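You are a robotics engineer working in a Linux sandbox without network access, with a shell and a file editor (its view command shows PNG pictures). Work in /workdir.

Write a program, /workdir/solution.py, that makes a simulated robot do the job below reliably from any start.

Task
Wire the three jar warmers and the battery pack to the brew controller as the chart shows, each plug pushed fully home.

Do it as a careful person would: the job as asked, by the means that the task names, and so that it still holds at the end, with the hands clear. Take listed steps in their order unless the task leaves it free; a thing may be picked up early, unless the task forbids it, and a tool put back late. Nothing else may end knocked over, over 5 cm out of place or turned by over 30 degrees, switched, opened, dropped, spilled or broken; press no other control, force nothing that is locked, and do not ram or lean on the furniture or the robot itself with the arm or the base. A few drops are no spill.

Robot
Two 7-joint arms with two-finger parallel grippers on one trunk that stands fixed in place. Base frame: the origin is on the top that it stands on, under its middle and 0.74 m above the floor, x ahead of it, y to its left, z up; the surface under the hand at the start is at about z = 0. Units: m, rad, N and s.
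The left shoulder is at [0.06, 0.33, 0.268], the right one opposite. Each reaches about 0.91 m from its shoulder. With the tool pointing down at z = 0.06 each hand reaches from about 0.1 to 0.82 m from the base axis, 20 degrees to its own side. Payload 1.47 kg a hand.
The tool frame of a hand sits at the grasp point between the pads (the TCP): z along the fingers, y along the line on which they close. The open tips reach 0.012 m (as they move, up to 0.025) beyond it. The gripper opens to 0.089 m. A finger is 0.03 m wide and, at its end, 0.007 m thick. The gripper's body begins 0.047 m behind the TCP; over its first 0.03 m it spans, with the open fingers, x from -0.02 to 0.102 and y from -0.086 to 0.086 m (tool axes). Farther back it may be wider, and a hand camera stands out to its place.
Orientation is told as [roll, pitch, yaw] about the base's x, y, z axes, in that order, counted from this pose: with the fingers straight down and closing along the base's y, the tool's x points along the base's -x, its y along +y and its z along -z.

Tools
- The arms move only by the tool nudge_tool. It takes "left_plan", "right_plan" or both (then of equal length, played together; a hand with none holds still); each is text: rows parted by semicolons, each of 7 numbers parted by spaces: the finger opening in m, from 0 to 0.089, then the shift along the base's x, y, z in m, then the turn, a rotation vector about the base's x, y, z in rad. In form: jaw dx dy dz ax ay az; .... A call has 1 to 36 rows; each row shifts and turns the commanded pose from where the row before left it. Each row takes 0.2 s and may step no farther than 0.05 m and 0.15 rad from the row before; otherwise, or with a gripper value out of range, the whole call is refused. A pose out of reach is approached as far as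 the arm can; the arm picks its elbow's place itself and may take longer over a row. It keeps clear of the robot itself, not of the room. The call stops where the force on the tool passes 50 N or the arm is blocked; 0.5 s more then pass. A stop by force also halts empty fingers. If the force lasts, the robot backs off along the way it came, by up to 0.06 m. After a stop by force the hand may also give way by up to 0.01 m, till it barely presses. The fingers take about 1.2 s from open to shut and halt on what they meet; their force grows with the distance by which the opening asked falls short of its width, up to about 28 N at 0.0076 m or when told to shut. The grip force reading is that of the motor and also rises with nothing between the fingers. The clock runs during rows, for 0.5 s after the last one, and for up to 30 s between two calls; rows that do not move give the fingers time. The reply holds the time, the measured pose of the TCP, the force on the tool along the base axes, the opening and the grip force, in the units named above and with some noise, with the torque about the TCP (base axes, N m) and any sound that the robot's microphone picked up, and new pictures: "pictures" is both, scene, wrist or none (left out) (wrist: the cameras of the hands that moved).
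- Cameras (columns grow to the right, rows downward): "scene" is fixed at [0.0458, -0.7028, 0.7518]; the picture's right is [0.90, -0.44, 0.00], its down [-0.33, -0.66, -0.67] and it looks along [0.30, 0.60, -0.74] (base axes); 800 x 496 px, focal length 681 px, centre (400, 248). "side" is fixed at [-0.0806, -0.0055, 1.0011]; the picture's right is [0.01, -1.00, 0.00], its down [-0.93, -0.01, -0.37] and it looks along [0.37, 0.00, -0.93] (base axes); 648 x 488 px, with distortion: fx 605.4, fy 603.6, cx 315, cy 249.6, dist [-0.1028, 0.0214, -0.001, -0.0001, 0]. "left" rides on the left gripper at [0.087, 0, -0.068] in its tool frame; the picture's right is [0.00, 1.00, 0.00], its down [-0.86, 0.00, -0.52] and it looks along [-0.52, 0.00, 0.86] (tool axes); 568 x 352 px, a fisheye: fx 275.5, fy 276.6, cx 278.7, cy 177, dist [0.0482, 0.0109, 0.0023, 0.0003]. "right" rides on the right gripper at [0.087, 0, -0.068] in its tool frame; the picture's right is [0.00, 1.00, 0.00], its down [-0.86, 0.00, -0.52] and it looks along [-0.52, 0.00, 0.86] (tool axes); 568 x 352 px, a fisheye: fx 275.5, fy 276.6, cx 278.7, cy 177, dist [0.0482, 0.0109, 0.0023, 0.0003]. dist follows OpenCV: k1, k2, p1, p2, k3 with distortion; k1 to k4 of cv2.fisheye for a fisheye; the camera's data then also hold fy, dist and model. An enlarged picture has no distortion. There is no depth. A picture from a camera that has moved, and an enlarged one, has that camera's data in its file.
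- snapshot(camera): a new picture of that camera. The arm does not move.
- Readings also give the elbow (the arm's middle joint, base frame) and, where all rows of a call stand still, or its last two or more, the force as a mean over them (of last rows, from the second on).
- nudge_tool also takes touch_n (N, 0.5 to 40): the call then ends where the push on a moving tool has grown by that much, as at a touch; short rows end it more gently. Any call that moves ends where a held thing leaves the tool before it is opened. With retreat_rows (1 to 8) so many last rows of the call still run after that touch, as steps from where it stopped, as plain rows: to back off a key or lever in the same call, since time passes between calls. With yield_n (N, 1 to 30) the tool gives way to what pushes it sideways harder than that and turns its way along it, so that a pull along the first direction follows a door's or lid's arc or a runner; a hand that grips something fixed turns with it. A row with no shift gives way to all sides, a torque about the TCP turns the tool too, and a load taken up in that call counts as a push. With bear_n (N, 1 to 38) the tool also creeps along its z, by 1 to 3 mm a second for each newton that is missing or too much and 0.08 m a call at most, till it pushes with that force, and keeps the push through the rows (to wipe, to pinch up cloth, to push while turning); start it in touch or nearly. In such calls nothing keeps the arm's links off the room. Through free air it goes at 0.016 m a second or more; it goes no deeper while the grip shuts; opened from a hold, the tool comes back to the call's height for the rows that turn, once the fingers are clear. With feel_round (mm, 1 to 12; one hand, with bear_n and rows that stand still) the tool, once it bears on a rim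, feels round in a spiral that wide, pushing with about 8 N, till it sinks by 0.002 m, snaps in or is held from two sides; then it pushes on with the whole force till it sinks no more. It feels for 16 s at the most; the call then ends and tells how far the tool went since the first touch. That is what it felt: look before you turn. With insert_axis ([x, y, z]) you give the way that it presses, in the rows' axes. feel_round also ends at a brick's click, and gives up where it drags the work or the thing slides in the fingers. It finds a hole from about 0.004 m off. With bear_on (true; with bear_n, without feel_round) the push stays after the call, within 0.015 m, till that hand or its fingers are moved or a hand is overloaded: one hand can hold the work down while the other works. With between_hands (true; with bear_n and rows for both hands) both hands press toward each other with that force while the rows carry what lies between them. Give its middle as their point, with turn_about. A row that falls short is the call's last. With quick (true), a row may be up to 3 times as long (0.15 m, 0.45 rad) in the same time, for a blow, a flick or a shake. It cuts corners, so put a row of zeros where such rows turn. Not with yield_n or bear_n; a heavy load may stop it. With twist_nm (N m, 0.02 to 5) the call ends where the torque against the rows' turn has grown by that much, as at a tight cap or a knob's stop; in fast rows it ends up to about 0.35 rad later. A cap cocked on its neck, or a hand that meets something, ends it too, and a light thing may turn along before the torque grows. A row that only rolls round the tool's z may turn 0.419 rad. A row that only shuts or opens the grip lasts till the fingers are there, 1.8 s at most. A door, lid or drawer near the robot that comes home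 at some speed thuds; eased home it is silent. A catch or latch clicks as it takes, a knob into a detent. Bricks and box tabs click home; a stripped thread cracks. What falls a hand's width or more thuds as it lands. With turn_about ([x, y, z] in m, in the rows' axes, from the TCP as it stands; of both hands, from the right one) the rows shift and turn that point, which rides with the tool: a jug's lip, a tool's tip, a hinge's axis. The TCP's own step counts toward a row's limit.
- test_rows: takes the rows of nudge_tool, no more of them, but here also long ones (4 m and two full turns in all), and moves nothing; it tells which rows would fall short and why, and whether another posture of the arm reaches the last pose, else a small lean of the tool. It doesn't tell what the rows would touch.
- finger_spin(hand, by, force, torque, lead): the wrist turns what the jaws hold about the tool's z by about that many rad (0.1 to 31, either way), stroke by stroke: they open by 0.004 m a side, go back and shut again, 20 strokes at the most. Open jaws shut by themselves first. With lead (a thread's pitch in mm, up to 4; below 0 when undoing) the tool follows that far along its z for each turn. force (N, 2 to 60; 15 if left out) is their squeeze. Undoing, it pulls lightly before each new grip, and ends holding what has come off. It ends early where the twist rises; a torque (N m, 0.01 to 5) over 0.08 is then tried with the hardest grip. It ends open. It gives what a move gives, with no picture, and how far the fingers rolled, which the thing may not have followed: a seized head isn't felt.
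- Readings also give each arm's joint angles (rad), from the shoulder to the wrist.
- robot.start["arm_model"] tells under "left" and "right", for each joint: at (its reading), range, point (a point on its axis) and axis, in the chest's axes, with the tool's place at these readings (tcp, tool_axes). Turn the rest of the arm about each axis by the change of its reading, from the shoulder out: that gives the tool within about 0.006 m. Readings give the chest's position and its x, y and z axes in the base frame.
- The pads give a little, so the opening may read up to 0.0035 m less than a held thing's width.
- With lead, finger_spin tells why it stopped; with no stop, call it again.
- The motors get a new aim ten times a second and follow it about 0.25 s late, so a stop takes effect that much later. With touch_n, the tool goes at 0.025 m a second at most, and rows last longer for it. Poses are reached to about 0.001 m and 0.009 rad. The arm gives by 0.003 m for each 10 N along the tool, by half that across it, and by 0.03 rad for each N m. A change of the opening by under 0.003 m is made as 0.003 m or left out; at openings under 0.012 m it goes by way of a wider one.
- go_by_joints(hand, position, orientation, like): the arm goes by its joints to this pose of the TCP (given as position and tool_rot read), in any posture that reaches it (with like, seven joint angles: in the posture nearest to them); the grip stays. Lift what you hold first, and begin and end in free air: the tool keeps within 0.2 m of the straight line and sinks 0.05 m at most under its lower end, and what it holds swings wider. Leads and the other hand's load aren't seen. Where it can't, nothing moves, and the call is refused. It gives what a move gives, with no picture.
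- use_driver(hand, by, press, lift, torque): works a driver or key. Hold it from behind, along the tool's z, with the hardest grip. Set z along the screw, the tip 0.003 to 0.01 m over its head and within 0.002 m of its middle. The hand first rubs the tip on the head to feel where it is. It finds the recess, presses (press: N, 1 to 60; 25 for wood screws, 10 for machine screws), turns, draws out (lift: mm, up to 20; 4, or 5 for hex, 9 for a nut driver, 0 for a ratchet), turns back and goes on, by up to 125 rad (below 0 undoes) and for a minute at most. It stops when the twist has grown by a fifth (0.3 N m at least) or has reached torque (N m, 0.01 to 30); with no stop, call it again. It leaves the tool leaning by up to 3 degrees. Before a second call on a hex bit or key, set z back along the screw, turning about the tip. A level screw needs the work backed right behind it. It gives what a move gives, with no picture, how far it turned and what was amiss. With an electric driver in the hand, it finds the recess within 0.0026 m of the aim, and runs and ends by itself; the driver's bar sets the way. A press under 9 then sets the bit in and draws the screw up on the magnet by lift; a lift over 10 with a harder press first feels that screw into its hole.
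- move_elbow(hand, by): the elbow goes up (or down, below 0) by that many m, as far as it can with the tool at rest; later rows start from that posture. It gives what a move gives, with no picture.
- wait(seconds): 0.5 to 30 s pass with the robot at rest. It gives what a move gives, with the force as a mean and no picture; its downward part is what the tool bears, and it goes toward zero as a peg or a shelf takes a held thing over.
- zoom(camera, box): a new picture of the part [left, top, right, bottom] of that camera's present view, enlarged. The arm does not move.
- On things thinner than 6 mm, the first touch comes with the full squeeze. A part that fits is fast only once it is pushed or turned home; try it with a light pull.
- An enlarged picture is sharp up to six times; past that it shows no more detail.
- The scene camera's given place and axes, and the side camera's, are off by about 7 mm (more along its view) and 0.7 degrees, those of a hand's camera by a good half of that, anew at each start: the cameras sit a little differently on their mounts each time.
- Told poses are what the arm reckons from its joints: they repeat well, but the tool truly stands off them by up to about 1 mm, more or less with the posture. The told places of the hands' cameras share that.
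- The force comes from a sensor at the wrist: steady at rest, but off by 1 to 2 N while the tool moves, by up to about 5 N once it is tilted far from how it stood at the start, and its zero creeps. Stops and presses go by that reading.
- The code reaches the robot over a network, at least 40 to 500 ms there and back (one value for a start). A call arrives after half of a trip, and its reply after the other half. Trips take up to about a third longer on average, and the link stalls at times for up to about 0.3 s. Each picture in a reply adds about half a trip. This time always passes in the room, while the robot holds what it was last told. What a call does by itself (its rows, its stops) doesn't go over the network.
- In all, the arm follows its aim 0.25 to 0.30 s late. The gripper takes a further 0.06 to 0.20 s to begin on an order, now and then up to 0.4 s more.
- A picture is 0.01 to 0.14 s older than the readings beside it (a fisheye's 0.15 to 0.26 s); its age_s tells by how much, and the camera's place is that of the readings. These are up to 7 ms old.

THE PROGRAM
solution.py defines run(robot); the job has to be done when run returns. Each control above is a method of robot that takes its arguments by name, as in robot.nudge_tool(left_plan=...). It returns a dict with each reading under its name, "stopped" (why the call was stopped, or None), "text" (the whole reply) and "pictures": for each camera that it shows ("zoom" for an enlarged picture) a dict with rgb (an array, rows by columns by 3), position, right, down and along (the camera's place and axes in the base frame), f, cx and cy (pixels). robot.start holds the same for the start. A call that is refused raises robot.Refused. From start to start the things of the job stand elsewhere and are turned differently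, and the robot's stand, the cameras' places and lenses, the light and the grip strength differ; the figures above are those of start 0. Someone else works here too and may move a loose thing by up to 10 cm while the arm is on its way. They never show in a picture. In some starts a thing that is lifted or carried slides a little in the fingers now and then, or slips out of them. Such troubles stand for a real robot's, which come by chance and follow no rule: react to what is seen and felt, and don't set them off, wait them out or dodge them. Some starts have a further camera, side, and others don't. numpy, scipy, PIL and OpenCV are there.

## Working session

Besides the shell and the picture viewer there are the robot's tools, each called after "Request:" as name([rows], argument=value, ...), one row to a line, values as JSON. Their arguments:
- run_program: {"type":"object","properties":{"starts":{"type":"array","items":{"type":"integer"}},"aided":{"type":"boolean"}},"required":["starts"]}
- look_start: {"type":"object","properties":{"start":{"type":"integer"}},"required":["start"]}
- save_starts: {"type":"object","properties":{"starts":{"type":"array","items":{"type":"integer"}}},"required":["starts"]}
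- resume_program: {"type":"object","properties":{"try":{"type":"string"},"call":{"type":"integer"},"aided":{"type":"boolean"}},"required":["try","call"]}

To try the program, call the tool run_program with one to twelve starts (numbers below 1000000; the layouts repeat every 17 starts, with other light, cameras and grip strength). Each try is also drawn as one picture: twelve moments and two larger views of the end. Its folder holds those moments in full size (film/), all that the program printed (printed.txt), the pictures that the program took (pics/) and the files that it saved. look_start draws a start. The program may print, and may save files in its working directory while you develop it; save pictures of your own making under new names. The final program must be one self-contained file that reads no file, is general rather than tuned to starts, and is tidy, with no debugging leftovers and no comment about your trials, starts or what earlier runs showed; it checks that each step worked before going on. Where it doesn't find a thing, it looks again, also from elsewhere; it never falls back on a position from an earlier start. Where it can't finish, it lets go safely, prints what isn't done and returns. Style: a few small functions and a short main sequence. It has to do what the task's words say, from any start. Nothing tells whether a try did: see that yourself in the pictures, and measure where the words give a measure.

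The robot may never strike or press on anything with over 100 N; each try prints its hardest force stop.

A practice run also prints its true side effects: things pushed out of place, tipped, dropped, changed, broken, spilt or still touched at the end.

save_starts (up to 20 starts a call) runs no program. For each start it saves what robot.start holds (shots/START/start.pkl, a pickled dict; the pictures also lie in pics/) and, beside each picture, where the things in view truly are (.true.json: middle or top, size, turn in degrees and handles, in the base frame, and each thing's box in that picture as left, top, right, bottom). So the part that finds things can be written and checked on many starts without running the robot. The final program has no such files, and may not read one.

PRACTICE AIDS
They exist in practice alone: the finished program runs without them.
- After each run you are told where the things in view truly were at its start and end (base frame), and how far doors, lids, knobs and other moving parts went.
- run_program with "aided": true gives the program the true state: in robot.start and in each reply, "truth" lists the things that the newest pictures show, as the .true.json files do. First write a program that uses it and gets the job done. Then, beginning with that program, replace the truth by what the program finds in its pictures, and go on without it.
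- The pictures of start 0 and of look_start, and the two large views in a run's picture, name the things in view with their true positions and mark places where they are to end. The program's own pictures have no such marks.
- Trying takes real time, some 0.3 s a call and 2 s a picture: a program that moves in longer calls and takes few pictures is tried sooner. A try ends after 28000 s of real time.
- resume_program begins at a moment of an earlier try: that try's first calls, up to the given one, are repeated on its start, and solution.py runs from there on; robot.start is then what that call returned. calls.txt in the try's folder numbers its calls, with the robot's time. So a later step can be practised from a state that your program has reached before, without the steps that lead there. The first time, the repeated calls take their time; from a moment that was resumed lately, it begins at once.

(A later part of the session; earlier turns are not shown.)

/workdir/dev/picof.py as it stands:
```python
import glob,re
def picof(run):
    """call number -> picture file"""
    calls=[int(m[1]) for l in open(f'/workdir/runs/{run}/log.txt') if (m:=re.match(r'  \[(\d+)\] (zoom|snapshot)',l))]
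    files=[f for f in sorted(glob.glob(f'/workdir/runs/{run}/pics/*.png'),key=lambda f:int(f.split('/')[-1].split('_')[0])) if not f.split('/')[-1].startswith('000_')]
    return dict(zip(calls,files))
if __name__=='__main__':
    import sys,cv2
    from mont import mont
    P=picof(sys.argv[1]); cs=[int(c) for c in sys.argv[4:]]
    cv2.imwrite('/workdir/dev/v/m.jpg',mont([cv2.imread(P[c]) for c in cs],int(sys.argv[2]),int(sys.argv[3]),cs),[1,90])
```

Request:
run_program(starts=[144,145,146,147,150,152,153,156,157,158,159,160])

```text
start 144: the program ran to its end; ended at 1934 s after 908 calls; force stops 0; side effects: none; picture: runs/036_start144/film.png
truly, at the start (base frame, m): red lead middle [0.274, 0.256, 0.003]; red plug middle [0.232, 0.166, 0.007], turned 167.0 degrees; red plug middle [0.271, 0.157, 0.007], turned 167.0 degrees; red lead middle [0.455, -0.371, 0.003]; red plug middle [0.432, -0.274, 0.007], turned -178.0 degrees; red plug middle [0.472, -0.273, 0.007], turned -178.0 degrees; red lead middle [0.444, 0.283, 0.003]; red plug middle [0.418, 0.187, 0.007], turned 177.0 degrees; red plug middle [0.458, 0.185, 0.007], turned 177.0 degrees; blue lead middle [0.554, -0.389, 0.003]; blue plug middle [0.529, -0.29, 0.007], turned -177.0 degrees; blue plug middle [0.569, -0.288, 0.007], turned -177.0 degrees; blue lead middle [0.375, 0.279, 0.003]; blue plug middle [0.342, 0.184, 0.007], turned 172.0 degrees; blue plug middle [0.382, 0.178, 0.007], turned 172.0 degrees; blue lead middle [0.509, 0.266, 0.003]
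truly, at the end (base frame, m): red lead middle [0.365, -0.006, 0.105]; red plug middle [0.318, 0.054, 0.046], turned 0.0 degrees; red plug middle [0.415, -0.028, 0.042], turned 91.0 degrees; red lead middle [0.384, 0.015, 0.106]; red plug middle [0.415, 0.09, 0.042], turned -90.0 degrees; red plug middle [0.319, 0.022, 0.046], turned 0.0 degrees; red lead middle [0.395, -0.045, 0.08]; red plug middle [0.415, -0.146, 0.042], turned 90.0 degrees; red plug middle [0.319, -0.01, 0.046], turned -1.0 degrees; blue lead middle [0.39, -0.044, 0.116]; blue plug middle [0.415, 0.046, 0.04], turned -90.0 degrees; blue plug middle [0.319, -0.08, 0.044], turned 0.0 degrees; blue lead middle [0.387, -0.081, 0.124]; blue plug middle [0.319, -0.048, 0.044], turned -2.0 degrees; blue plug middle [0.415, -0.072, 0.04], turned 93.0 degrees; blue lead middle [0.389, -0.112, 0.104]

start 145: the program ran to its end; ended at 1998 s after 992 calls; force stops 0; side effects: none; picture: runs/036_start145/film.png
truly, at the start (base frame, m): red lead middle [0.104, 0.169, 0.003]; red plug middle [0.052, 0.084, 0.007], turned 161.0 degrees; red plug middle [0.09, 0.07, 0.007], turned 161.0 degrees; red lead middle [0.35, -0.366, 0.003]; red plug middle [0.331, -0.269, 0.007], turned -180.0 degrees; red plug middle [0.371, -0.269, 0.007], turned 180.0 degrees; red lead middle [0.343, 0.262, 0.003]; red plug middle [0.317, 0.166, 0.007], turned 177.0 degrees; red plug middle [0.356, 0.164, 0.007], turned 176.0 degrees; blue lead middle [0.423, -0.367, 0.003]; blue plug middle [0.403, -0.267, 0.007], turned -180.0 degrees; blue plug middle [0.443, -0.267, 0.007], turned 180.0 degrees; blue lead middle [0.193, 0.247, 0.003]; blue plug middle [0.21, 0.147, 0.007], turned -159.0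 degrees; blue plug middle [0.247, 0.161, 0.007], turned -160.0 degrees; blue lead middle [0.429, 0.263, 0.003]
truly, at the end (base frame, m): red lead middle [0.298, 0.024, 0.124]; red plug middle [0.22, 0.054, 0.046], turned -6.0 degrees; red plug middle [0.315, -0.028, 0.042], turned 90.0 degrees; red lead middle [0.304, 0.027, 0.094]; red plug middle [0.219, 0.021, 0.046], turned -15.0 degrees; red plug middle [0.315, 0.09, 0.042], turned -92.0 degrees; red lead middle [0.261, -0.096, 0.101]; red plug middle [0.219, -0.01, 0.046], turned -33.0 degrees; red plug middle [0.315, -0.146, 0.042], turned 91.0 degrees; blue lead middle [0.297, -0.039, 0.067]; blue plug middle [0.315, 0.046, 0.04], turned -90.0 degrees; blue plug middle [0.219, -0.08, 0.044], turned 3.0 degrees; blue lead middle [0.292, -0.116, 0.086]; blue plug middle [0.315, -0.19, 0.04], turned 87.0 degrees; blue plug middle [0.219, -0.112, 0.044], turned -11.0 degrees; blue lead middle [0.302, -0.032, 0.081]

start 146: the program ran to its end; ended at 1891 s after 906 calls; force stops 0; side effects: none; picture: runs/036_start146/film.png
truly, at the start (base frame, m): red lead middle [0.168, 0.178, 0.003]; red plug middle [0.151, 0.08, 0.007], turned -178.0 degrees; red plug middle [0.191, 0.081, 0.007], turned -178.0 degrees; red lead middle [0.4, -0.366, 0.003]; red plug middle [0.381, -0.269, 0.007], turned -180.0 degrees; red plug middle [0.421, -0.269, 0.007], turned 180.0 degrees; red lead middle [0.389, 0.266, 0.003]; red plug middle [0.368, 0.169, 0.007], turned -180.0 degrees; red plug middle [0.408, 0.169, 0.007], turned 180.0 degrees; blue lead middle [0.476, -0.389, 0.003]; blue plug middle [0.46, -0.288, 0.007], turned 178.0 degrees; blue plug middle [0.5, -0.289, 0.007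], turned 178.0 degrees; blue lead middle [0.256, 0.254, 0.003]; blue plug middle [0.208, 0.164, 0.007], turned 163.0 degrees; blue plug middle [0.246, 0.153, 0.007], turned 163.0 degrees; blue lead middle [0.459, 0.266, 0.003]
truly, at the end (base frame, m): red lead middle [0.345, -0.047, 0.092]; red plug middle [0.365, -0.145, 0.042], turned 90.0 degrees; red plug middle [0.269, -0.011, 0.046], turned 0.0 degrees; red lead middle [0.335, 0.013, 0.102]; red plug middle [0.365, 0.09, 0.042], turned -90.0 degrees; red plug middle [0.269, 0.022, 0.046], turned 0.0 degrees; red lead middle [0.361, 0.024, 0.058]; red plug middle [0.27, 0.054, 0.046], turned -1.0 degrees; red plug middle [0.365, -0.028, 0.042], turned 91.0 degrees; blue lead middle [0.341, -0.046, 0.111]; blue plug middle [0.365, 0.046, 0.04], turned -86.0 degrees; blue plug middle [0.269, -0.08, 0.044], turned 0.0 degrees; blue lead middle [0.329, -0.094, 0.117]; blue plug middle [0.269, -0.048, 0.044], turned -2.0 degrees; blue plug middle [0.365, -0.072, 0.04], turned 92.0 degrees; blue lead middle [0.339, -0.115, 0.11]

start 147: the program ran to its end; ended at 3080 s after 1452 calls; force stops 0; side effects: none; picture: runs/036_start147/film.png
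truly, at the start (base frame, m): red lead middle [0.305, 0.248, 0.014]; red plug middle [0.261, 0.16, 0.007], turned -119.0 degrees; red plug middle [0.291, 0.153, 0.007], turned 84.0 degrees; red lead middle [0.447, -0.401, 0.003]; red plug middle [0.431, -0.302, 0.007], turned 179.0 degrees; red plug middle [0.47, -0.305, 0.007], turned 176.0 degrees; red lead middle [0.439, 0.216, 0.003]; red plug middle [0.418, 0.119, 0.007], turned -180.0 degrees; red plug middle [0.458, 0.119, 0.007], turned 180.0 degrees; blue lead middle [0.522, -0.439, 0.003]; blue plug middle [0.519, -0.337, 0.007], turned 172.0 degrees; blue plug middle [0.554, -0.343, 0.007], turned 173.0 degrees; blue lead middle [0.367, 0.216, 0.003]; blue plug middle [0.347, 0.117, 0.007], turned 180.0 degrees; blue plug middle [0.387, 0.117, 0.007], turned -180.0 degrees; blue lead middle [0.509, 0.216, 0.003]
truly, at the end (base frame, m): red lead middle [0.391, -0.006, 0.061]; red plug middle [0.319, 0.004, 0.046], turned 86.0 degrees; red plug middle [0.415, -0.078, 0.042], turned -2.0 degrees; red lead middle [0.39, -0.033, 0.104]; red plug middle [0.415, 0.041, 0.045], turned -89.0 degrees; red plug middle [0.319, -0.028, 0.046], turned 0.0 degrees; red lead middle [0.398, -0.097, 0.093]; red plug middle [0.415, -0.196, 0.042], turned 90.0 degrees; red plug middle [0.319, -0.06, 0.046], turned -1.0 degrees; blue lead middle [0.396, -0.098, 0.1]; blue plug middle [0.415, -0.004, 0.04], turned -104.0 degrees; blue plug middle [0.319, -0.13, 0.044], turned 1.0 degrees; blue lead middle [0.392, -0.093, 0.127]; blue plug middle [0.319, -0.098, 0.044], turned -1.0 degrees; blue plug middle [0.415, -0.122, 0.04], turned 93.0 degrees; blue lead middle [0.392, -0.162, 0.1]

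start 150: the program ran to its end; ended at 2151 s after 948 calls; force stops 0; side effects: none; picture: runs/036_start150/film.png
truly, at the start (base frame, m): red lead middle [0.054, 0.172, 0.003]; red plug middle [0.093, 0.081, 0.007], turned -145.0 degrees; red plug middle [0.126, 0.104, 0.007], turned -145.0 degrees; red lead middle [0.351, -0.466, 0.003]; red plug middle [0.331, -0.369, 0.007], turned -180.0 degrees; red plug middle [0.371, -0.369, 0.007], turned -180.0 degrees; red lead middle [0.345, 0.159, 0.003]; red plug middle [0.32, 0.063, 0.007], turned 177.0 degrees; red plug middle [0.359, 0.061, 0.007], turned 177.0 degrees; blue lead middle [0.479, -0.484, 0.003]; blue plug middle [0.437, -0.391, 0.007], turned -167.0 degrees; blue plug middle [0.476, -0.382, 0.007], turned -167.0 degrees; blue lead middle [0.225, 0.182, 0.003]; blue plug middle [0.242, 0.082, 0.007], turned -159.0 degrees; blue plug middle [0.28, 0.096, 0.007], turned -159.0 degrees; blue lead middle [0.398, 0.226, 0.003]
truly, at the end (base frame, m): red lead middle [0.296, -0.085, 0.107]; red plug middle [0.315, -0.01, 0.042], turned 0.0 degrees; red plug middle [0.22, -0.078, 0.046], turned 89.0 degrees; red lead middle [0.304, -0.148, 0.091]; red plug middle [0.315, -0.246, 0.042], turned -15.0 degrees; red plug middle [0.219, -0.11, 0.046], turned -100.0 degrees; red lead middle [0.311, -0.073, 0.06]; red plug middle [0.219, -0.045, 0.046], turned 8.0 degrees; red plug middle [0.315, -0.128, 0.042], turned 91.0 degrees; blue lead middle [0.296, -0.148, 0.103]; blue plug middle [0.315, -0.054, 0.04], turned -85.0 degrees; blue plug middle [0.219, -0.18, 0.044], turned -10.0 degrees; blue lead middle [0.295, -0.217, 0.103]; blue plug middle [0.315, -0.29, 0.04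], turned 70.0 degrees; blue plug middle [0.219, -0.212, 0.044], turned -45.0 degrees; blue lead middle [0.294, -0.148, 0.126]

start 152: the program ran to its end; ended at 2029 s after 935 calls; force stops 0; side effects: none; picture: runs/036_start152/film.png
truly, at the start (base frame, m): red lead middle [0.183, 0.256, 0.003]; red plug middle [0.155, 0.16, 0.007], turned 176.0 degrees; red plug middle [0.195, 0.157, 0.007], turned 176.0 degrees; red lead middle [0.401, -0.366, 0.003]; red plug middle [0.381, -0.269, 0.007], turned -180.0 degrees; red plug middle [0.421, -0.269, 0.007], turned -180.0 degrees; red lead middle [0.388, 0.266, 0.003]; red plug middle [0.368, 0.169, 0.007], turned -180.0 degrees; red plug middle [0.408, 0.169, 0.007], turned 180.0 degrees; blue lead middle [0.473, -0.366, 0.003]; blue plug middle [0.453, -0.266, 0.007], turned -180.0 degrees; blue plug middle [0.493, -0.266, 0.007], turned -180.0 degrees; blue lead middle [0.275, 0.321, 0.003]; blue plug middle [0.245, 0.224, 0.007], turned 174.0 degrees; blue plug middle [0.285, 0.22, 0.007], turned 174.0 degrees; blue lead middle [0.459, 0.299, 0.003]
truly, at the end (base frame, m): red lead middle [0.343, 0.022, 0.115]; red plug middle [0.365, 0.09, 0.042], turned 1.0 degrees; red plug middle [0.269, 0.022, 0.046], turned 91.0 degrees; red lead middle [0.354, -0.048, 0.096]; red plug middle [0.365, -0.146, 0.042], turned 1.0 degrees; red plug middle [0.269, -0.01, 0.046], turned -91.0 degrees; red lead middle [0.357, 0.044, 0.09]; red plug middle [0.27, 0.054, 0.046], turned -1.0 degrees; red plug middle [0.365, -0.028, 0.042], turned 92.0 degrees; blue lead middle [0.344, -0.048, 0.104]; blue plug middle [0.365, 0.046, 0.04], turned -85.0 degrees; blue plug middle [0.269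, -0.08, 0.044], turned 1.0 degrees; blue lead middle [0.31, -0.104, 0.075]; blue plug middle [0.269, -0.048, 0.044], turned -4.0 degrees; blue plug middle [0.365, -0.072, 0.04], turned 91.0 degrees; blue lead middle [0.34, -0.111, 0.103]

start 153: the program ran to its end; ended at 2027 s after 951 calls; force stops 0; side effects: none; picture: runs/036_start153/film.png
truly, at the start (base frame, m): red lead middle [0.148, 0.146, 0.003]; red plug middle [0.13, 0.048, 0.007], turned -178.0 degrees; red plug middle [0.17, 0.049, 0.007], turned -178.0 degrees; red lead middle [0.401, -0.366, 0.003]; red plug middle [0.381, -0.269, 0.007], turned -180.0 degrees; red plug middle [0.421, -0.269, 0.007], turned -180.0 degrees; red lead middle [0.386, 0.287, 0.003]; red plug middle [0.369, 0.189, 0.007], turned -178.0 degrees; red plug middle [0.409, 0.191, 0.007], turned -178.0 degrees; blue lead middle [0.473, -0.366, 0.003]; blue plug middle [0.453, -0.266, 0.007], turned -180.0 degrees; blue plug middle [0.493, -0.266, 0.007], turned -180.0 degrees; blue lead middle [0.287, 0.239, 0.003]; blue plug middle [0.262, 0.141, 0.007], turned 177.0 degrees; blue plug middle [0.302, 0.139, 0.007], turned 177.0 degrees; blue lead middle [0.457, 0.285, 0.003]
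truly, at the end (base frame, m): red lead middle [0.344, 0.017, 0.11]; red plug middle [0.365, 0.09, 0.042], turned 0.0 degrees; red plug middle [0.269, 0.022, 0.046], turned 90.0 degrees; red lead middle [0.355, -0.048, 0.088]; red plug middle [0.365, -0.145, 0.042], turned 0.0 degrees; red plug middle [0.269, -0.01, 0.046], turned -91.0 degrees; red lead middle [0.362, 0.025, 0.059]; red plug middle [0.27, 0.054, 0.046], turned -1.0 degrees; red plug middle [0.365, -0.028, 0.042], turned 91.0 degrees; blue lead middle [0.345, -0.048, 0.101]; blue plug middle [0.365, 0.046, 0.04], turned -86.0 degrees; blue plug middle [0.269, -0.08, 0.044], turned 0.0 degrees; blue lead middle [0.342, -0.051, 0.129]; blue plug middle [0.269, -0.048, 0.044], turned -1.0 degrees; blue plug middle [0.365, -0.072, 0.04], turned 92.0 degrees; blue lead middle [0.34, -0.111, 0.1]

start 156: the program ran to its end; ended at 2149 s after 943 calls; force stops 0; side effects: none; picture: runs/036_start156/film.png
truly, at the start (base frame, m): red lead middle [0.08, 0.17, 0.003]; red plug middle [0.098, 0.072, 0.007], turned -158.0 degrees; red plug middle [0.135, 0.087, 0.007], turned -158.0 degrees; red lead middle [0.351, -0.366, 0.003]; red plug middle [0.331, -0.269, 0.007], turned -180.0 degrees; red plug middle [0.371, -0.269, 0.007], turned -180.0 degrees; red lead middle [0.34, 0.276, 0.003]; red plug middle [0.318, 0.179, 0.007], turned 179.0 degrees; red plug middle [0.358, 0.179, 0.007], turned 179.0 degrees; blue lead middle [0.49, -0.386, 0.003]; blue plug middle [0.423, -0.309, 0.007], turned -151.0 degrees; blue plug middle [0.458, -0.289, 0.007], turned -151.0 degrees; blue lead middle [0.25, 0.298, 0.003]; blue plug middle [0.242, 0.197, 0.007], turned -173.0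 degrees; blue plug middle [0.282, 0.202, 0.007], turned -173.0 degrees; blue lead middle [0.409, 0.266, 0.003]
truly, at the end (base frame, m): red lead middle [0.295, -0.048, 0.106]; red plug middle [0.315, -0.145, 0.042], turned 91.0 degrees; red plug middle [0.219, -0.01, 0.046], turned 16.0 degrees; red lead middle [0.305, 0.033, 0.099]; red plug middle [0.219, 0.022, 0.046], turned -19.0 degrees; red plug middle [0.315, 0.09, 0.042], turned -91.0 degrees; red lead middle [0.293, 0.045, 0.11]; red plug middle [0.315, -0.028, 0.042], turned 90.0 degrees; red plug middle [0.219, 0.054, 0.046], turned -10.0 degrees; blue lead middle [0.294, -0.123, 0.122]; blue plug middle [0.315, -0.19, 0.04], turned 0.0 degrees; blue plug middle [0.219, -0.112, 0.044], turned -100.0 degrees; blue lead middle [0.289, -0.068, 0.114]; blue plug middle [0.219, -0.048, 0.044], turned 7.0 degrees; blue plug middle [0.315, -0.072, 0.04], turned 93.0 degrees; blue lead middle [0.253, 0.004, 0.091]

start 157: the program ran to its end; ended at 1981 s after 936 calls; force stops 0; side effects: none; picture: runs/036_start157/film.png
truly, at the start (base frame, m): red lead middle [0.116, 0.128, 0.003]; red plug middle [0.079, 0.036, 0.007], turned 171.0 degrees; red plug middle [0.119, 0.029, 0.007], turned 170.0 degrees; red lead middle [0.351, -0.366, 0.003]; red plug middle [0.331, -0.269, 0.007], turned -180.0 degrees; red plug middle [0.371, -0.269, 0.007], turned -180.0 degrees; red lead middle [0.338, 0.266, 0.003]; red plug middle [0.318, 0.169, 0.007], turned -180.0 degrees; red plug middle [0.358, 0.169, 0.007], turned 180.0 degrees; blue lead middle [0.45, -0.393, 0.003]; blue plug middle [0.411, -0.299, 0.007], turned -169.0 degrees; blue plug middle [0.451, -0.291,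 0.007], turned -169.0 degrees; blue lead middle [0.229, 0.245, 0.003]; blue plug middle [0.197, 0.148, 0.007], turned 173.0 degrees; blue plug middle [0.237, 0.143, 0.007], turned 173.0 degrees; blue lead middle [0.404, 0.271, 0.003]
truly, at the end (base frame, m): red lead middle [0.296, 0.019, 0.114]; red plug middle [0.315, 0.09, 0.042], turned 0.0 degrees; red plug middle [0.22, 0.022, 0.046], turned 75.0 degrees; red lead middle [0.304, -0.052, 0.104]; red plug middle [0.315, -0.145, 0.042], turned 0.0 degrees; red plug middle [0.219, -0.01, 0.046], turned -115.0 degrees; red lead middle [0.305, 0.019, 0.091]; red plug middle [0.22, 0.055, 0.046], turned -11.0 degrees; red plug middle [0.315, -0.028, 0.042], turned 90.0 degrees; blue lead middle [0.297, -0.032, 0.11]; blue plug middle [0.315, 0.046, 0.04], turned -85.0 degrees; blue plug middle [0.219, -0.08, 0.044], turned 0.0 degrees; blue lead middle [0.29, -0.113, 0.104]; blue plug middle [0.315, -0.19, 0.04], turned 89.0 degrees; blue plug middle [0.219, -0.112, 0.044], turned -10.0 degrees; blue lead middle [0.3, -0.026, 0.105]

start 158: the program ran to its end; ended at 1998 s after 941 calls; force stops 0; side effects: none; picture: runs/036_start158/film.png
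truly, at the start (base frame, m): red lead middle [0.202, 0.25, 0.003]; red plug middle [0.137, 0.173, 0.007], turned 150.0 degrees; red plug middle [0.173, 0.156, 0.007], turned 153.0 degrees; red lead middle [0.403, -0.379, 0.003]; red plug middle [0.381, -0.281, 0.007], turned -176.0 degrees; red plug middle [0.418, -0.282, 0.007], turned -176.0 degrees; red lead middle [0.388, 0.261, 0.003]; red plug middle [0.367, 0.164, 0.007], turned 180.0 degrees; red plug middle [0.407, 0.164, 0.007], turned 180.0 degrees; blue lead middle [0.463, -0.377, 0.003]; blue plug middle [0.459, -0.277, 0.007], turned 172.0 degrees; blue plug middle [0.498, -0.278, 0.007], turned 170.0 degrees; blue lead middle [0.285, 0.253, 0.003]; blue plug middle [0.273, 0.153, 0.007], turned -176.0 degrees; blue plug middle [0.312, 0.154, 0.007], turned -173.0 degrees; blue lead middle [0.459, 0.266, 0.003]
truly, at the end (base frame, m): red lead middle [0.345, 0.015, 0.106]; red plug middle [0.365, 0.09, 0.042], turned 1.0 degrees; red plug middle [0.27, 0.022, 0.046], turned 90.0 degrees; red lead middle [0.354, -0.047, 0.087]; red plug middle [0.365, -0.146, 0.042], turned 1.0 degrees; red plug middle [0.269, -0.01, 0.046], turned -90.0 degrees; red lead middle [0.363, 0.023, 0.056]; red plug middle [0.27, 0.054, 0.046], turned -1.0 degrees; red plug middle [0.365, -0.028, 0.042], turned 91.0 degrees; blue lead middle [0.346, -0.048, 0.101]; blue plug middle [0.365, 0.046, 0.04], turned -85.0 degrees; blue plug middle [0.269, -0.08, 0.044], turned 0.0 degrees; blue lead middle [0.342, -0.049, 0.129]; blue plug middle [0.269, -0.048, 0.044], turned -1.0 degrees; blue plug middle [0.365, -0.072, 0.04], turned 92.0 degrees; blue lead middle [0.341, -0.112, 0.1]

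start 159: the program ran to its end; ended at 1924 s after 901 calls; force stops 0; side effects: none; picture: runs/036_start159/film.png
truly, at the start (base frame, m): red lead middle [0.201, 0.271, 0.003]; red plug middle [0.177, 0.174, 0.007], turned 178.0 degrees; red plug middle [0.217, 0.173, 0.007], turned 178.0 degrees; red lead middle [0.4, -0.316, 0.003]; red plug middle [0.381, -0.219, 0.007], turned -180.0 degrees; red plug middle [0.421, -0.219, 0.007], turned 180.0 degrees; red lead middle [0.389, 0.316, 0.003]; red plug middle [0.368, 0.219, 0.007], turned -180.0 degrees; red plug middle [0.408, 0.219, 0.007], turned 180.0 degrees; blue lead middle [0.479, -0.344, 0.003]; blue plug middle [0.478, -0.242, 0.007], turned 169.0 degrees; blue plug middle [0.518, -0.249, 0.007], turned 169.0 degrees; blue lead middle [0.291, 0.343, 0.003]; blue plug middle [0.281, 0.242, 0.007], turned -175.0 degrees; blue plug middle [0.321, 0.246, 0.007], turned -175.0 degrees; blue lead middle [0.459, 0.316, 0.003]
truly, at the end (base frame, m): red lead middle [0.346, 0.003, 0.094]; red plug middle [0.365, -0.096, 0.042], turned 90.0 degrees; red plug middle [0.269, 0.04, 0.046], turned -1.0 degrees; red lead middle [0.335, 0.064, 0.105]; red plug middle [0.365, 0.14, 0.043], turned -90.0 degrees; red plug middle [0.269, 0.072, 0.046], turned 0.0 degrees; red lead middle [0.358, 0.099, 0.075]; red plug middle [0.27, 0.104, 0.046], turned -1.0 degrees; red plug middle [0.365, 0.022, 0.042], turned 91.0 degrees; blue lead middle [0.341, 0.005, 0.111]; blue plug middle [0.365, 0.096, 0.04], turned -85.0 degrees; blue plug middle [0.269, -0.03, 0.044], turned 0.0 degrees; blue lead middle [0.33, -0.042, 0.119]; blue plug middle [0.269, 0.002, 0.044], turned -3.0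 degrees; blue plug middle [0.365, -0.022, 0.04], turned 92.0 degrees; blue lead middle [0.338, -0.064, 0.11]

start 160: the program ran to its end; ended at 2142 s after 944 calls; force stops 0; side effects: none; picture: runs/036_start160/film.png
truly, at the start (base frame, m): red lead middle [0.167, 0.127, 0.004]; red plug middle [0.099, 0.056, 0.007], turned 146.0 degrees; red plug middle [0.132, 0.033, 0.007], turned 146.0 degrees; red lead middle [0.35, -0.366, 0.003]; red plug middle [0.331, -0.269, 0.007], turned -180.0 degrees; red plug middle [0.371, -0.269, 0.007], turned 180.0 degrees; red lead middle [0.337, 0.255, 0.003]; red plug middle [0.318, 0.157, 0.007], turned -179.0 degrees; red plug middle [0.358, 0.157, 0.007], turned -179.0 degrees; blue lead middle [0.451, -0.389, 0.003]; blue plug middle [0.427, -0.29, 0.007], turned -178.0 degrees; blue plug middle [0.467, -0.289, 0.007], turned -178.0 degrees; blue lead middle [0.201, 0.244, 0.003]; blue plug middle [0.178, 0.146, 0.007], turned 178.0 degrees; blue plug middle [0.218, 0.144, 0.007], turned 178.0 degrees; blue lead middle [0.409, 0.266, 0.003]
truly, at the end (base frame, m): red lead middle [0.287, 0.046, 0.118]; red plug middle [0.219, 0.054, 0.046], turned 175.0 degrees; red plug middle [0.315, -0.028, 0.042], turned -90.0 degrees; red lead middle [0.281, 0.055, 0.125]; red plug middle [0.219, 0.021, 0.046], turned -14.0 degrees; red plug middle [0.315, 0.09, 0.042], turned -91.0 degrees; red lead middle [0.292, -0.072, 0.106]; red plug middle [0.219, -0.01, 0.046], turned -30.0 degrees; red plug middle [0.315, -0.146, 0.042], turned 92.0 degrees; blue lead middle [0.296, -0.121, 0.119]; blue plug middle [0.315, -0.19, 0.04], turned 0.0 degrees; blue plug middle [0.219, -0.112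, 0.044], turned -99.0 degrees; blue lead middle [0.268, -0.002, 0.109]; blue plug middle [0.219, -0.08, 0.044], turned 91.0 degrees; blue plug middle [0.315, 0.046, 0.04], turned 0.0 degrees; blue lead middle [0.299, -0.021, 0.092]
```

```bash
cd /workdir; for r in runs/036_start*; do echo "== $r: $(tail -1 $r/log.txt | cut -c1-100) | pop $(grep -c 'heard: pop' $r/log.txt) thud $(grep -c 'thud' $r/log.txt)"; grep "TROUBLE" $r/log.txt | cut -c1-120; done
```

```text
== runs/036_start144: All seven leads are plugged in. | pop 0 thud 0
== runs/036_start145: All seven leads are plugged in. | pop 0 thud 0
TROUBLE2 a lead lay close to the shoulder and was moved out 629
== runs/036_start146: All seven leads are plugged in. | pop 0 thud 0
== runs/036_start147: All seven leads are plugged in. | pop 5 thud 0
TROUBLE a plug would not go home 863
TROUBLE a plug would not go home 1070
== runs/036_start150: All seven leads are plugged in. | pop 1 thud 0
== runs/036_start152: All seven leads are plugged in. | pop 0 thud 0
== runs/036_start153: All seven leads are plugged in. | pop 0 thud 0
== runs/036_start156: All seven leads are plugged in. | pop 0 thud 0
== runs/036_start157: All seven leads are plugged in. | pop 0 thud 0
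== runs/036_start158: All seven leads are plugged in. | pop 0 thud 0
== runs/036_start159: All seven leads are plugged in. | pop 0 thud 0
== runs/036_start160: All seven leads are plugged in. | pop 0 thud 1
```

```bash
cd /workdir/dev; cat pl.py; cat t28.py; cat t26.py
```

```text
# one line per insertion attempt: pl.py RUNPREFIX [filter]
import sys,re,glob
def nums(s): return [float(x) for x in re.findall(r'-?\d+\.\d*(?:e[-+]?\d+)?',s)]
for d in sorted(glob.glob(f'/workdir/runs/{sys.argv[1]}*')):
    out=[];cur=None
    for l in open(d+'/log.txt'):
        if l.startswith('GRIP hover'):
            if cur: out.append(cur+' MISS')
            m=re.match(r'GRIP hover (\w+) (\w+) call (\d+) width (\S+) truth (.*?) \(\'front',l)
            cur=f"{m[3]} {m[1][0]} {m[2][0]} {m[5].replace(' ','')}"
        elif l.startswith('  level'):
            v=nums(l); cur+=f" L({v[0]*1000:.0f},{v[1]*1000:.0f}){v[2]*1000:.1f}"
        elif l.startswith('  touched'):
            v=nums(l); cur+=f" T{v[2]*1000:.1f}"
        elif l.startswith('  felt'):
            v=nums(l); cur+=f" F({v[0]*1000:.1f},{v[1]*1000:.1f},{v[2]*1000:.1f}){'' if 'True' in l else 'x'}"
        elif l.startswith('  pushed'):
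            v=nums(l); cur+=f" {v[2]*1000:.1f}/{v[5]:.0f}{'s' if 'True' in l else ''}"+(f"m{v[6]:.2f}" if abs(v[6])>0.09 else '')
        elif l.startswith('  eased'):
            cur+=" E%.2f"%float(l.split()[-1])
        elif l.startswith(('GRIP pressed','GRIP jammed')):
            m=re.search(r'truth (.*?) \(\'front',l); out.append(cur+(' OK ' if 'pressed' in l else ' JAM ')+m[1].replace(' ','')); cur=None
        elif l.startswith('TROUBLE'):
            if cur: out.append(cur+' FAIL'); cur=None
            out.append(l.strip())
        elif l.startswith(('Not done','All seven','Nothing')): out.append(l.strip())
        elif 'heard:' in l and re.search(r'heard: [a-z,\s]*(pop|thud)',l): out.append('   '+l.split()[0]+re.search(r"heard: [a-z, ]*",l)[0])
    print('==',d[-10:],sum(' OK ' in o for o in out),'ok')
    for o in out:
        if len(sys.argv)>2 and sys.argv[2] in o or len(sys.argv)<3 and ' OK ' not in o: print(re.sub(r'(?<![0-9])0\.','.',o)[:420])
import sys,re,json,pickle
from off import *
from picof import picof
ims=[]
for run in sys.argv[1:]:
    P=picof(run); S=pickle.load(open(f'/workdir/runs/{run}/survey.pkl','rb'))
    W=[(int(m[4]),m[1][0]+m[2]+m[3].upper()) for l in open(f'/workdir/runs/{run}/log.txt') if (m:=re.match(r"WIRE (\w+) lead (\d?).*?\('(\w).* call (\d+)",l))]
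    c=[c for c in P if '_zoom' in P[c]][-2]
    d=json.load(open(P[c][:-4]+'.json')); d['rgb']=cv2.imread(P[c])[...,::-1]
    v=View(d,S['mounts'][0],S['gains'][0]); o=S['devices'][0][0]
    p=Patch(o+[0.12,-0.02,0.0],0,0.34,0.48,0.001); im=np.uint8(np.clip(v.sample(p.points)*1.2,0,255))[...,::-1].copy()
    cv2.putText(im,f'{run[-3:]} '+' '.join(w[1] for w in W),(4,14),0,0.5,(0,255,255),1); ims.append(im)
cv2.imwrite('/workdir/dev/v/m.jpg',np.vstack([np.hstack(ims[i:i+3]) for i in range(0,len(ims),3)]))
import sys,re,json,pickle
from off import *
from picof import picof
rows=[]
for run in sys.argv[2:]:
    P=picof(run); S=pickle.load(open(f'/workdir/runs/{run}/survey.pkl','rb'))
    W=[(int(m[3]),m[1][0]+m[2]) for l in open(f'/workdir/runs/{run}/log.txt') if (m:=re.match(r'WIRE (\w+) lead (\d?).* call (\d+)',l))]
    row=[]
    for j in map(int,sys.argv[1].split(',')):
        j=min(j,len(W)-1); c=[c for c in P if c<W[j][0]][-3]
        d=json.load(open(P[c][:-4]+'.json')); d['rgb']=cv2.imread(P[c])[...,::-1]
        v=View(d,S['mounts'][0],S['gains'][0]); o=S['devices'][0][0]
        p=Patch(o+[0.075,0.0,0.0],0,0.19,0.36,0.001); im=np.uint8(np.clip(v.sample(p.points)*1.2,0,255))[...,::-1].copy()
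        cv2.putText(im,f'{run[-3:]} after {W[j-1][1]}',(4,14),0,0.5,(0,255,255),1); row.append(im)
    rows.append(np.hstack(row))
cv2.imwrite('/workdir/dev/v/m.jpg',np.vstack(rows))
```

```bash
cd /workdir/dev; python pl.py 036 | cut -c1-330; for r in 147 159; do grep "WIRE\|ran on\|eased" ../runs/036_start$r/log.txt | cut -c1-140; done
```

```text
== 6_start144 14 ok
All seven leads are plugged in.
== 6_start145 14 ok
TROUBLE2 a lead lay close to the shoulder and was moved out 629
685 l r None L(-27,-0)-.6 T-2.3 F(4.6,.8,-6.6) -6.6/-1 -6.6/6 -6.7/14 -6.8/20 -7.1/24 -8.0/28 -8.0/28 -8.4/31 E-.05 JAM None
711 l r None L(-28,-0)-1.3 T-3.6 F(4.3,1.2,-7.3) -7.6/-0m-.13 -7.6/6 -7.5/15 -7.7/20 -8.4/24 -8.8/26 -9.2/33 E.03 JAM None
937 r w None L(-27,-0)-.5 T-2.6 F(-1.0,.5,-4.9) -4.9/0 -4.8/8 -4.9/18 -7.1/18 -7.3/24 -7.9/32 E-.19 JAM None
All seven leads are plugged in.
== 6_start146 14 ok
All seven leads are plugged in.
== 6_start147 14 ok
679 r r None L(-26,1).9 T-.3 F(-1.3,-1.3,-4.6)x -4.6/9 -4.7/14 -4.9/20 -5.8/21 -6.5/25 -6.7/26 -6.8/29 -7.2/31 E.41 JAM None
705 r r None L(-27,1).9 T3.5 F(-1.1,-1.3,-3.3) -3.5/0 -3.6/5 -3.5/11 -4.1/14 -4.6/17 -5.5/20 -5.9/23 -6.6/27 -6.8/28 -6.8/29 -6.9/32 E.00 JAM None
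737 r r None L(-28,1).6 T-1.5 F(-1.2,-1.2,-4.7)x -4.7/9m-.10 -4.8/14m-.11 -4.8/18m-.11 -5.5/22 -5.9/24 -6.4/28 -6.6/32 -6.6/36m.11 -6.7/36m.12 -6.8/38 E.87 JAM None
768 r r None L(-27,0).4 T-2.5 -2.5/0 -2.5/5 -2.9/8 -3.7/11 -4.4/15 -4.9/17 -5.9/20 -6.4/24 -6.8/28 -7.1/32 -7.1/33 -7.1/36 -7.2/38 E.23 JAM None
797 r r None L(-27,1)1.0 T-1.7 -1.7/-0m-.12 -1.8/5 -2.6/8 -3.3/10 -4.0/13 -4.4/16 -4.7/20 -5.9/22 -6.1/25 -6.8/30 -7.2/32 -7.5/35 -7.4/36 -7.5/38m.18 -7.6/34s E.03 JAM None
   [829]heard: pop
831 r r None L(-27,1)1.7 T-2.2 -2.2/0 -2.2/5 -2.8/9 -3.4/12 -4.2/14 -4.9/19 -5.7/21 -6.0/24 -6.4/27 -6.8/30 -7.2/35 -7.3/36m.10 -7.3/37 -7.6/36sm.15 E.08 JAM None
   [862]heard: pop
TROUBLE a plug would not go home 863
890 r r None L(-27,1)1.5 T.2 F(-.7,-1.1,-3.9) -4.0/0 -3.9/7 -4.0/12 -4.0/16 -4.8/19 -5.0/22m-.10 -5.9/25 -6.3/27 -6.3/31 E.04 JAM None
917 r r None L(-26,-0)1.1 T-2.0 -2.0/0 -2.1/5 -2.3/9 -2.9/13 -3.7/16 -4.1/19 -5.1/23m.10 -5.4/25m.09 -5.6/26 -6.1/30 -6.1/30 -6.2/31 E-.22 JAM None
948 r r None L(-26,1)4.1 T.5 .5/1m.17 -.2/4m.17 -1.1/6m.19 -2.4/9m.12 -2.8/12m.11 -3.5/16 -4.4/20 -5.1/22 -5.3/25 -5.6/29 -5.8/32 -6.0/36 -6.5/37 E.51 JAM None
980 r r None L(-27,-0).7 T-2.2 -2.2/1 -2.2/5 -2.4/8 -3.1/11 -3.8/14 -4.5/18 -5.5/22 -5.7/25 -6.3/28 -6.5/31 -6.6/36 -6.6/38 E.43 JAM None
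1008 r r None L(-27,0)1.0 T-2.1 -2.1/0 -2.1/5 -2.5/8 -3.1/12 -3.6/14m.11 -4.5/19m.11 -5.2/20 -5.5/25 -6.2/28 -6.7/32 -6.6/33 -6.7/38m.09 E.11 JAM None
1039 r r None L(-27,1).8 T3.0 F(-1.0,-1.2,-3.4) -3.3/0 -3.4/5 -3.3/11 -3.7/15 -4.5/18 -4.8/22 -5.5/24 -5.9/28 -6.2/30 -6.6/34 -6.7/38 E.24 JAM None
TROUBLE a plug would not go home 1070
1097 r r None L(-27,1).9 T-.1 F(-.4,-1.3,-4.1)x -4.2/7 -4.2/14 -4.2/18 -5.1/19 -5.8/24 -6.5/26 -7.0/26s E.18 JAM None
   [1120]heard: pop
1122 r r None L(-28,1)1.1 T-1.9 -1.9/0 -2.0/5 -2.5/8 -2.8/12m.13 -4.1/16 -4.4/19 -5.2/21m.12 -6.5/26 -6.6/27m.17 -6.4/29 -6.5/30m.13 -6.6/30 -6.6/29 -6.8/31 E.24 JAM None
1155 r r None L(-27,1)1.0 T-2.5 -2.5/0 -2.5/5 -2.7/9 -3.3/13 -3.7/16 -4.5/20m.15 -5.6/22 -6.3/25 -6.7/29m.12 -7.1/31s E.01 JAM None
   [1182]heard: pop
1184 r r None L(-26,0).6 T-2.5 -2.5/0 -2.5/5 -2.6/9 -3.0/13 -3.8/16 -4.5/20 -5.6/22 -6.1/24 -6.8/28m.09 -6.9/34 -7.1/34sm.13 E.01 JAM None
   [1209]heard: pop
All seven leads are plugged in.
== 6_start150 14 ok
882 l r None L(-27,-0)1.0 T-1.7 -1.7/1 -1.7/6 -2.2/10 -2.8/15 -3.3/19 -4.1/24 -4.5/26 -4.5/28 -6.9/24 -7.7/27s E-.19 JAM None
   [906]heard: pop
All seven leads are plugged in.
== 6_start152 14 ok
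All seven leads are plugged in.
== 6_start153 14 ok
All seven leads are plugged in.
== 6_start156 14 ok
All seven leads are plugged in.
== 6_start157 14 ok
All seven leads are plugged in.
== 6_start158 14 ok
All seven leads are plugged in.
== 6_start159 14 ok
All seven leads are plugged in.
== 6_start160 14 ok
   [413]heard: thud
All seven leads are plugged in.
WIRE red lead 1 [('left', 0, 0), ('right', 0, 0)] picker left call 38
  ran on 2.0219348903283905
  eased [-0.0003  0.0006 -0.0078] [ 0.6 -1.2  3.1] 0.018902344073139232
  ran on 1.5789955876042185
  eased [ 0.0006 -0.0007 -0.0094] [1.2 1.8 2.7] -0.00013306422817077612
WIRE blue lead 1 [('left', 0, 0), ('right', 0, 0)] picker left call 157
  ran on 4.481135223119022
  eased [-0.001   0.0009 -0.0138] [ 2.1 -1.7  4.2] 0.034375595324027605
  ran on 2.3312549834731513
  eased [-0.0003 -0.0001 -0.0149] [0.9 2.6 1.8] -0.01595171764313605
WIRE red lead 3 [('left', 0, 0), ('right', 0, 0)] picker left call 278
  ran on 4.202578727666373
  eased [-0.0011  0.0013 -0.0099] [-0.2 -0.2  6.1] 0.015388852803086689
  ran on 1.905783528658521
  eased [-0.0005 -0.0002 -0.0088] [2.  1.  2.3] 0.005783528658528936
WIRE blue lead 3 [('left', 0, 0), ('right', -20, 0)] picker left call 394
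  ran on 2.413959327124229
  eased [-0.0001  0.0015 -0.013 ] [ 2.2 -2.5  5.7] -0.05218538719719071
  ran on 2.5347721955882934
  eased [ 0.0005 -0.0002 -0.0143] [2.1 1.5 2.5] -0.039662839510835185
WIRE blue lead 2 [('right', -15, 0), ('left', 0, 0)] picker right call 513
  ran on 4.004359429401017
  eased [-0.0014 -0.0008 -0.0146] [1.  2.  2.9] 0.06490535388535904
  ran on 1.2271721297223148
  eased [ 0.0017  0.     -0.013 ] [ 1.1 -1.8  4.8] -0.05146898284823925
WIRE red lead 2 [('right', 0, 0), ('left', 0, 0)] picker right call 637
  ran on 0.3715298151522675
  eased [-0.0009 -0.0012 -0.0068] [1.9 3.  2.9] 0.4114201596122531
  ran on 0.09999999999999593
  eased [-0.0011 -0.0014 -0.0069] [0.8 1.4 5.1] 0.0038763479596401473
  ran on 0.15144436280901258
  eased [-0.001  -0.0012 -0.0059] [0.6 1.7 6.7] 0.8694553301519109
  ran on 0.07096948144578313
  eased [-0.0007 -0.0012 -0.007 ] [2.  2.7 5. ] 0.2316847807129277
  ran on 0.11951261634153207
  eased [-0.0011 -0.0014 -0.0076] [2.  3.3 5.8] 0.025954580727502452
  ran on 0.24336470745445898
  eased [-0.0014 -0.0013 -0.0075] [2.1 3.9 4.8] 0.07650558191045487
  ran on 0.057728380284720326
  eased [-0.0009 -0.0012 -0.0063] [2.  2.3 2.7] 0.03614225681372249
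  ran on 0.06922205339968124
  eased [-0.0009 -0.0013 -0.0064] [1.7 2.8 3.7] -0.22209248437780188
  ran on 0.4770426466082466
  eased [-0.001  -0.0017 -0.006 ] [1.7 2.6 5.7] 0.5141187454841857
  ran on -0.025723523735483866
  eased [-0.0011 -0.0012 -0.0061] [2.  2.4 4.9] 0.4341613581810497
  ran on 0.0652257464805947
  eased [-0.0011 -0.0013 -0.0066] [1.4 2.4 5.3] 0.10542966270445445
  ran on 0.15034322070974632
  eased [-0.0012 -0.0014 -0.0065] [1.3 2.1 5.2] 0.24297012572574092
  ran on 0.44467325856217477
  eased [-0.0004 -0.0012 -0.0068] [2.5 2.4 2.3] 0.17591848366833862
  ran on 0.20034981178829875
  eased [-0.0006 -0.0011 -0.0065] [1.2 1.7 4.8] 0.2445247785501578
  ran on 0.45213304793282827
  eased [-0.0008 -0.0012 -0.0071] [0.9 2.5 3.3] 0.006328480316949298
  ran on 0.1209144561742509
  eased [-0.0008 -0.0011 -0.007 ] [1.8 3.7 3.9] 0.008467334856487874
  ran on 1.4790855438257464
  eased [-0.0006 -0.0012 -0.0073] [0.9 2.3 2.5] 0.04644819487937754
  ran on 1.7389660085028422
  eased [-0.     -0.0004 -0.0066] [ 0.5 -0.9  3.2] 0.012432679591767998
WIRE power lead [('left', 0, 0), ('right', -180, 0)] picker right call 1290
  ran on 4.176828212437933
  eased [-0.0003  0.0011 -0.0078] [ 0.8 -2.   4. ] -0.06339701996187219
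  ran on 3.4014543233650345
  eased [-0.0012  0.0009 -0.0093] [ 2.3 -1.2  2.4] -0.08024192120606455
WIRE red lead 1 [('left', 0, 0), ('right', 0, 0)] picker left call 38
  ran on 3.9455533312065247
  eased [ 0.0017  0.0007 -0.0088] [ 1.8 -1.9  1.5] 0.07944946989690838
  ran on 2.154651783947893
  eased [-0.0015  0.0014 -0.0109] [0.7 1.1 4.4] 0.06774674080582341
WIRE blue lead 1 [('left', 0, 0), ('right', 0, 0)] picker left call 154
  ran on 1.864297096281383
  eased [ 0.0018  0.0006 -0.014 ] [ 1.  -1.4  3. ] 0.0910136418123559
  ran on 2.9796137558087894
  eased [-0.0023  0.0011 -0.0145] [1.  2.9 2.2] 0.0068164742514746635
WIRE red lead 3 [('left', 0, 0), ('right', 0, 0)] picker left call 270
  ran on 3.831891648012436
  eased [ 0.0057  0.0003 -0.0118] [ 1.  -0.4  4. ] -0.06787330851524068
  ran on 4.065516219298806
  eased [-0.001   0.0014 -0.0106] [1.8 2.6 0.9] -0.09077925376154566
WIRE blue lead 3 [('left', 0, 0), ('right', 0, 0)] picker left call 390
  ran on 2.059615877417641
  eased [ 0.0009  0.0006 -0.0139] [ 2.1 -1.6  2.6] -0.04049662804104029
  ran on 2.42649810860384
  eased [-0.0004  0.0011 -0.0164] [1.1 2.7 1.5] 0.05284352785447921
WIRE blue lead 2 [('right', 5, 0), ('left', 0, 0)] picker right call 505
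  ran on 4.04900457552965
  eased [-0.001   0.0016 -0.0144] [1.5 2.5 2.5] 0.04940528928217003
  ran on 1.3933093572346158
  eased [ 0.0017  0.0004 -0.0141] [ 0.5 -3.   1.9] 0.027818229238640857
WIRE red lead 2 [('right', 0, 0), ('left', 0, 0)] picker right call 625
  ran on 2.8702422603788214
  eased [-0.0012  0.0017 -0.0094] [0.7 1.6 2.8] 0.053875102641813555
  ran on 4.2744127972969554
  eased [ 0.0014  0.0006 -0.0092] [ 2.2 -3.2  0.1] 0.09301887580284371
WIRE power lead [('left', 0, 0), ('right', -180, 0)] picker right call 745
  ran on 4.373878422194947
  eased [ 0.0023  0.     -0.0099] [ 1.  -2.2  2.6] 0.0006610587192402984
  ran on 3.9988698811720265
  eased [ 0.0024 -0.     -0.0089] [1.7 1.  2.7] 0.13067288275735167
```

```bash
cd /workdir/dev; python t28.py 036_start144 036_start145 036_start146 036_start147 036_start150 036_start152 036_start153 036_start156 036_start157 036_start158 036_start159 036_start160
```

```text
(no output)
```

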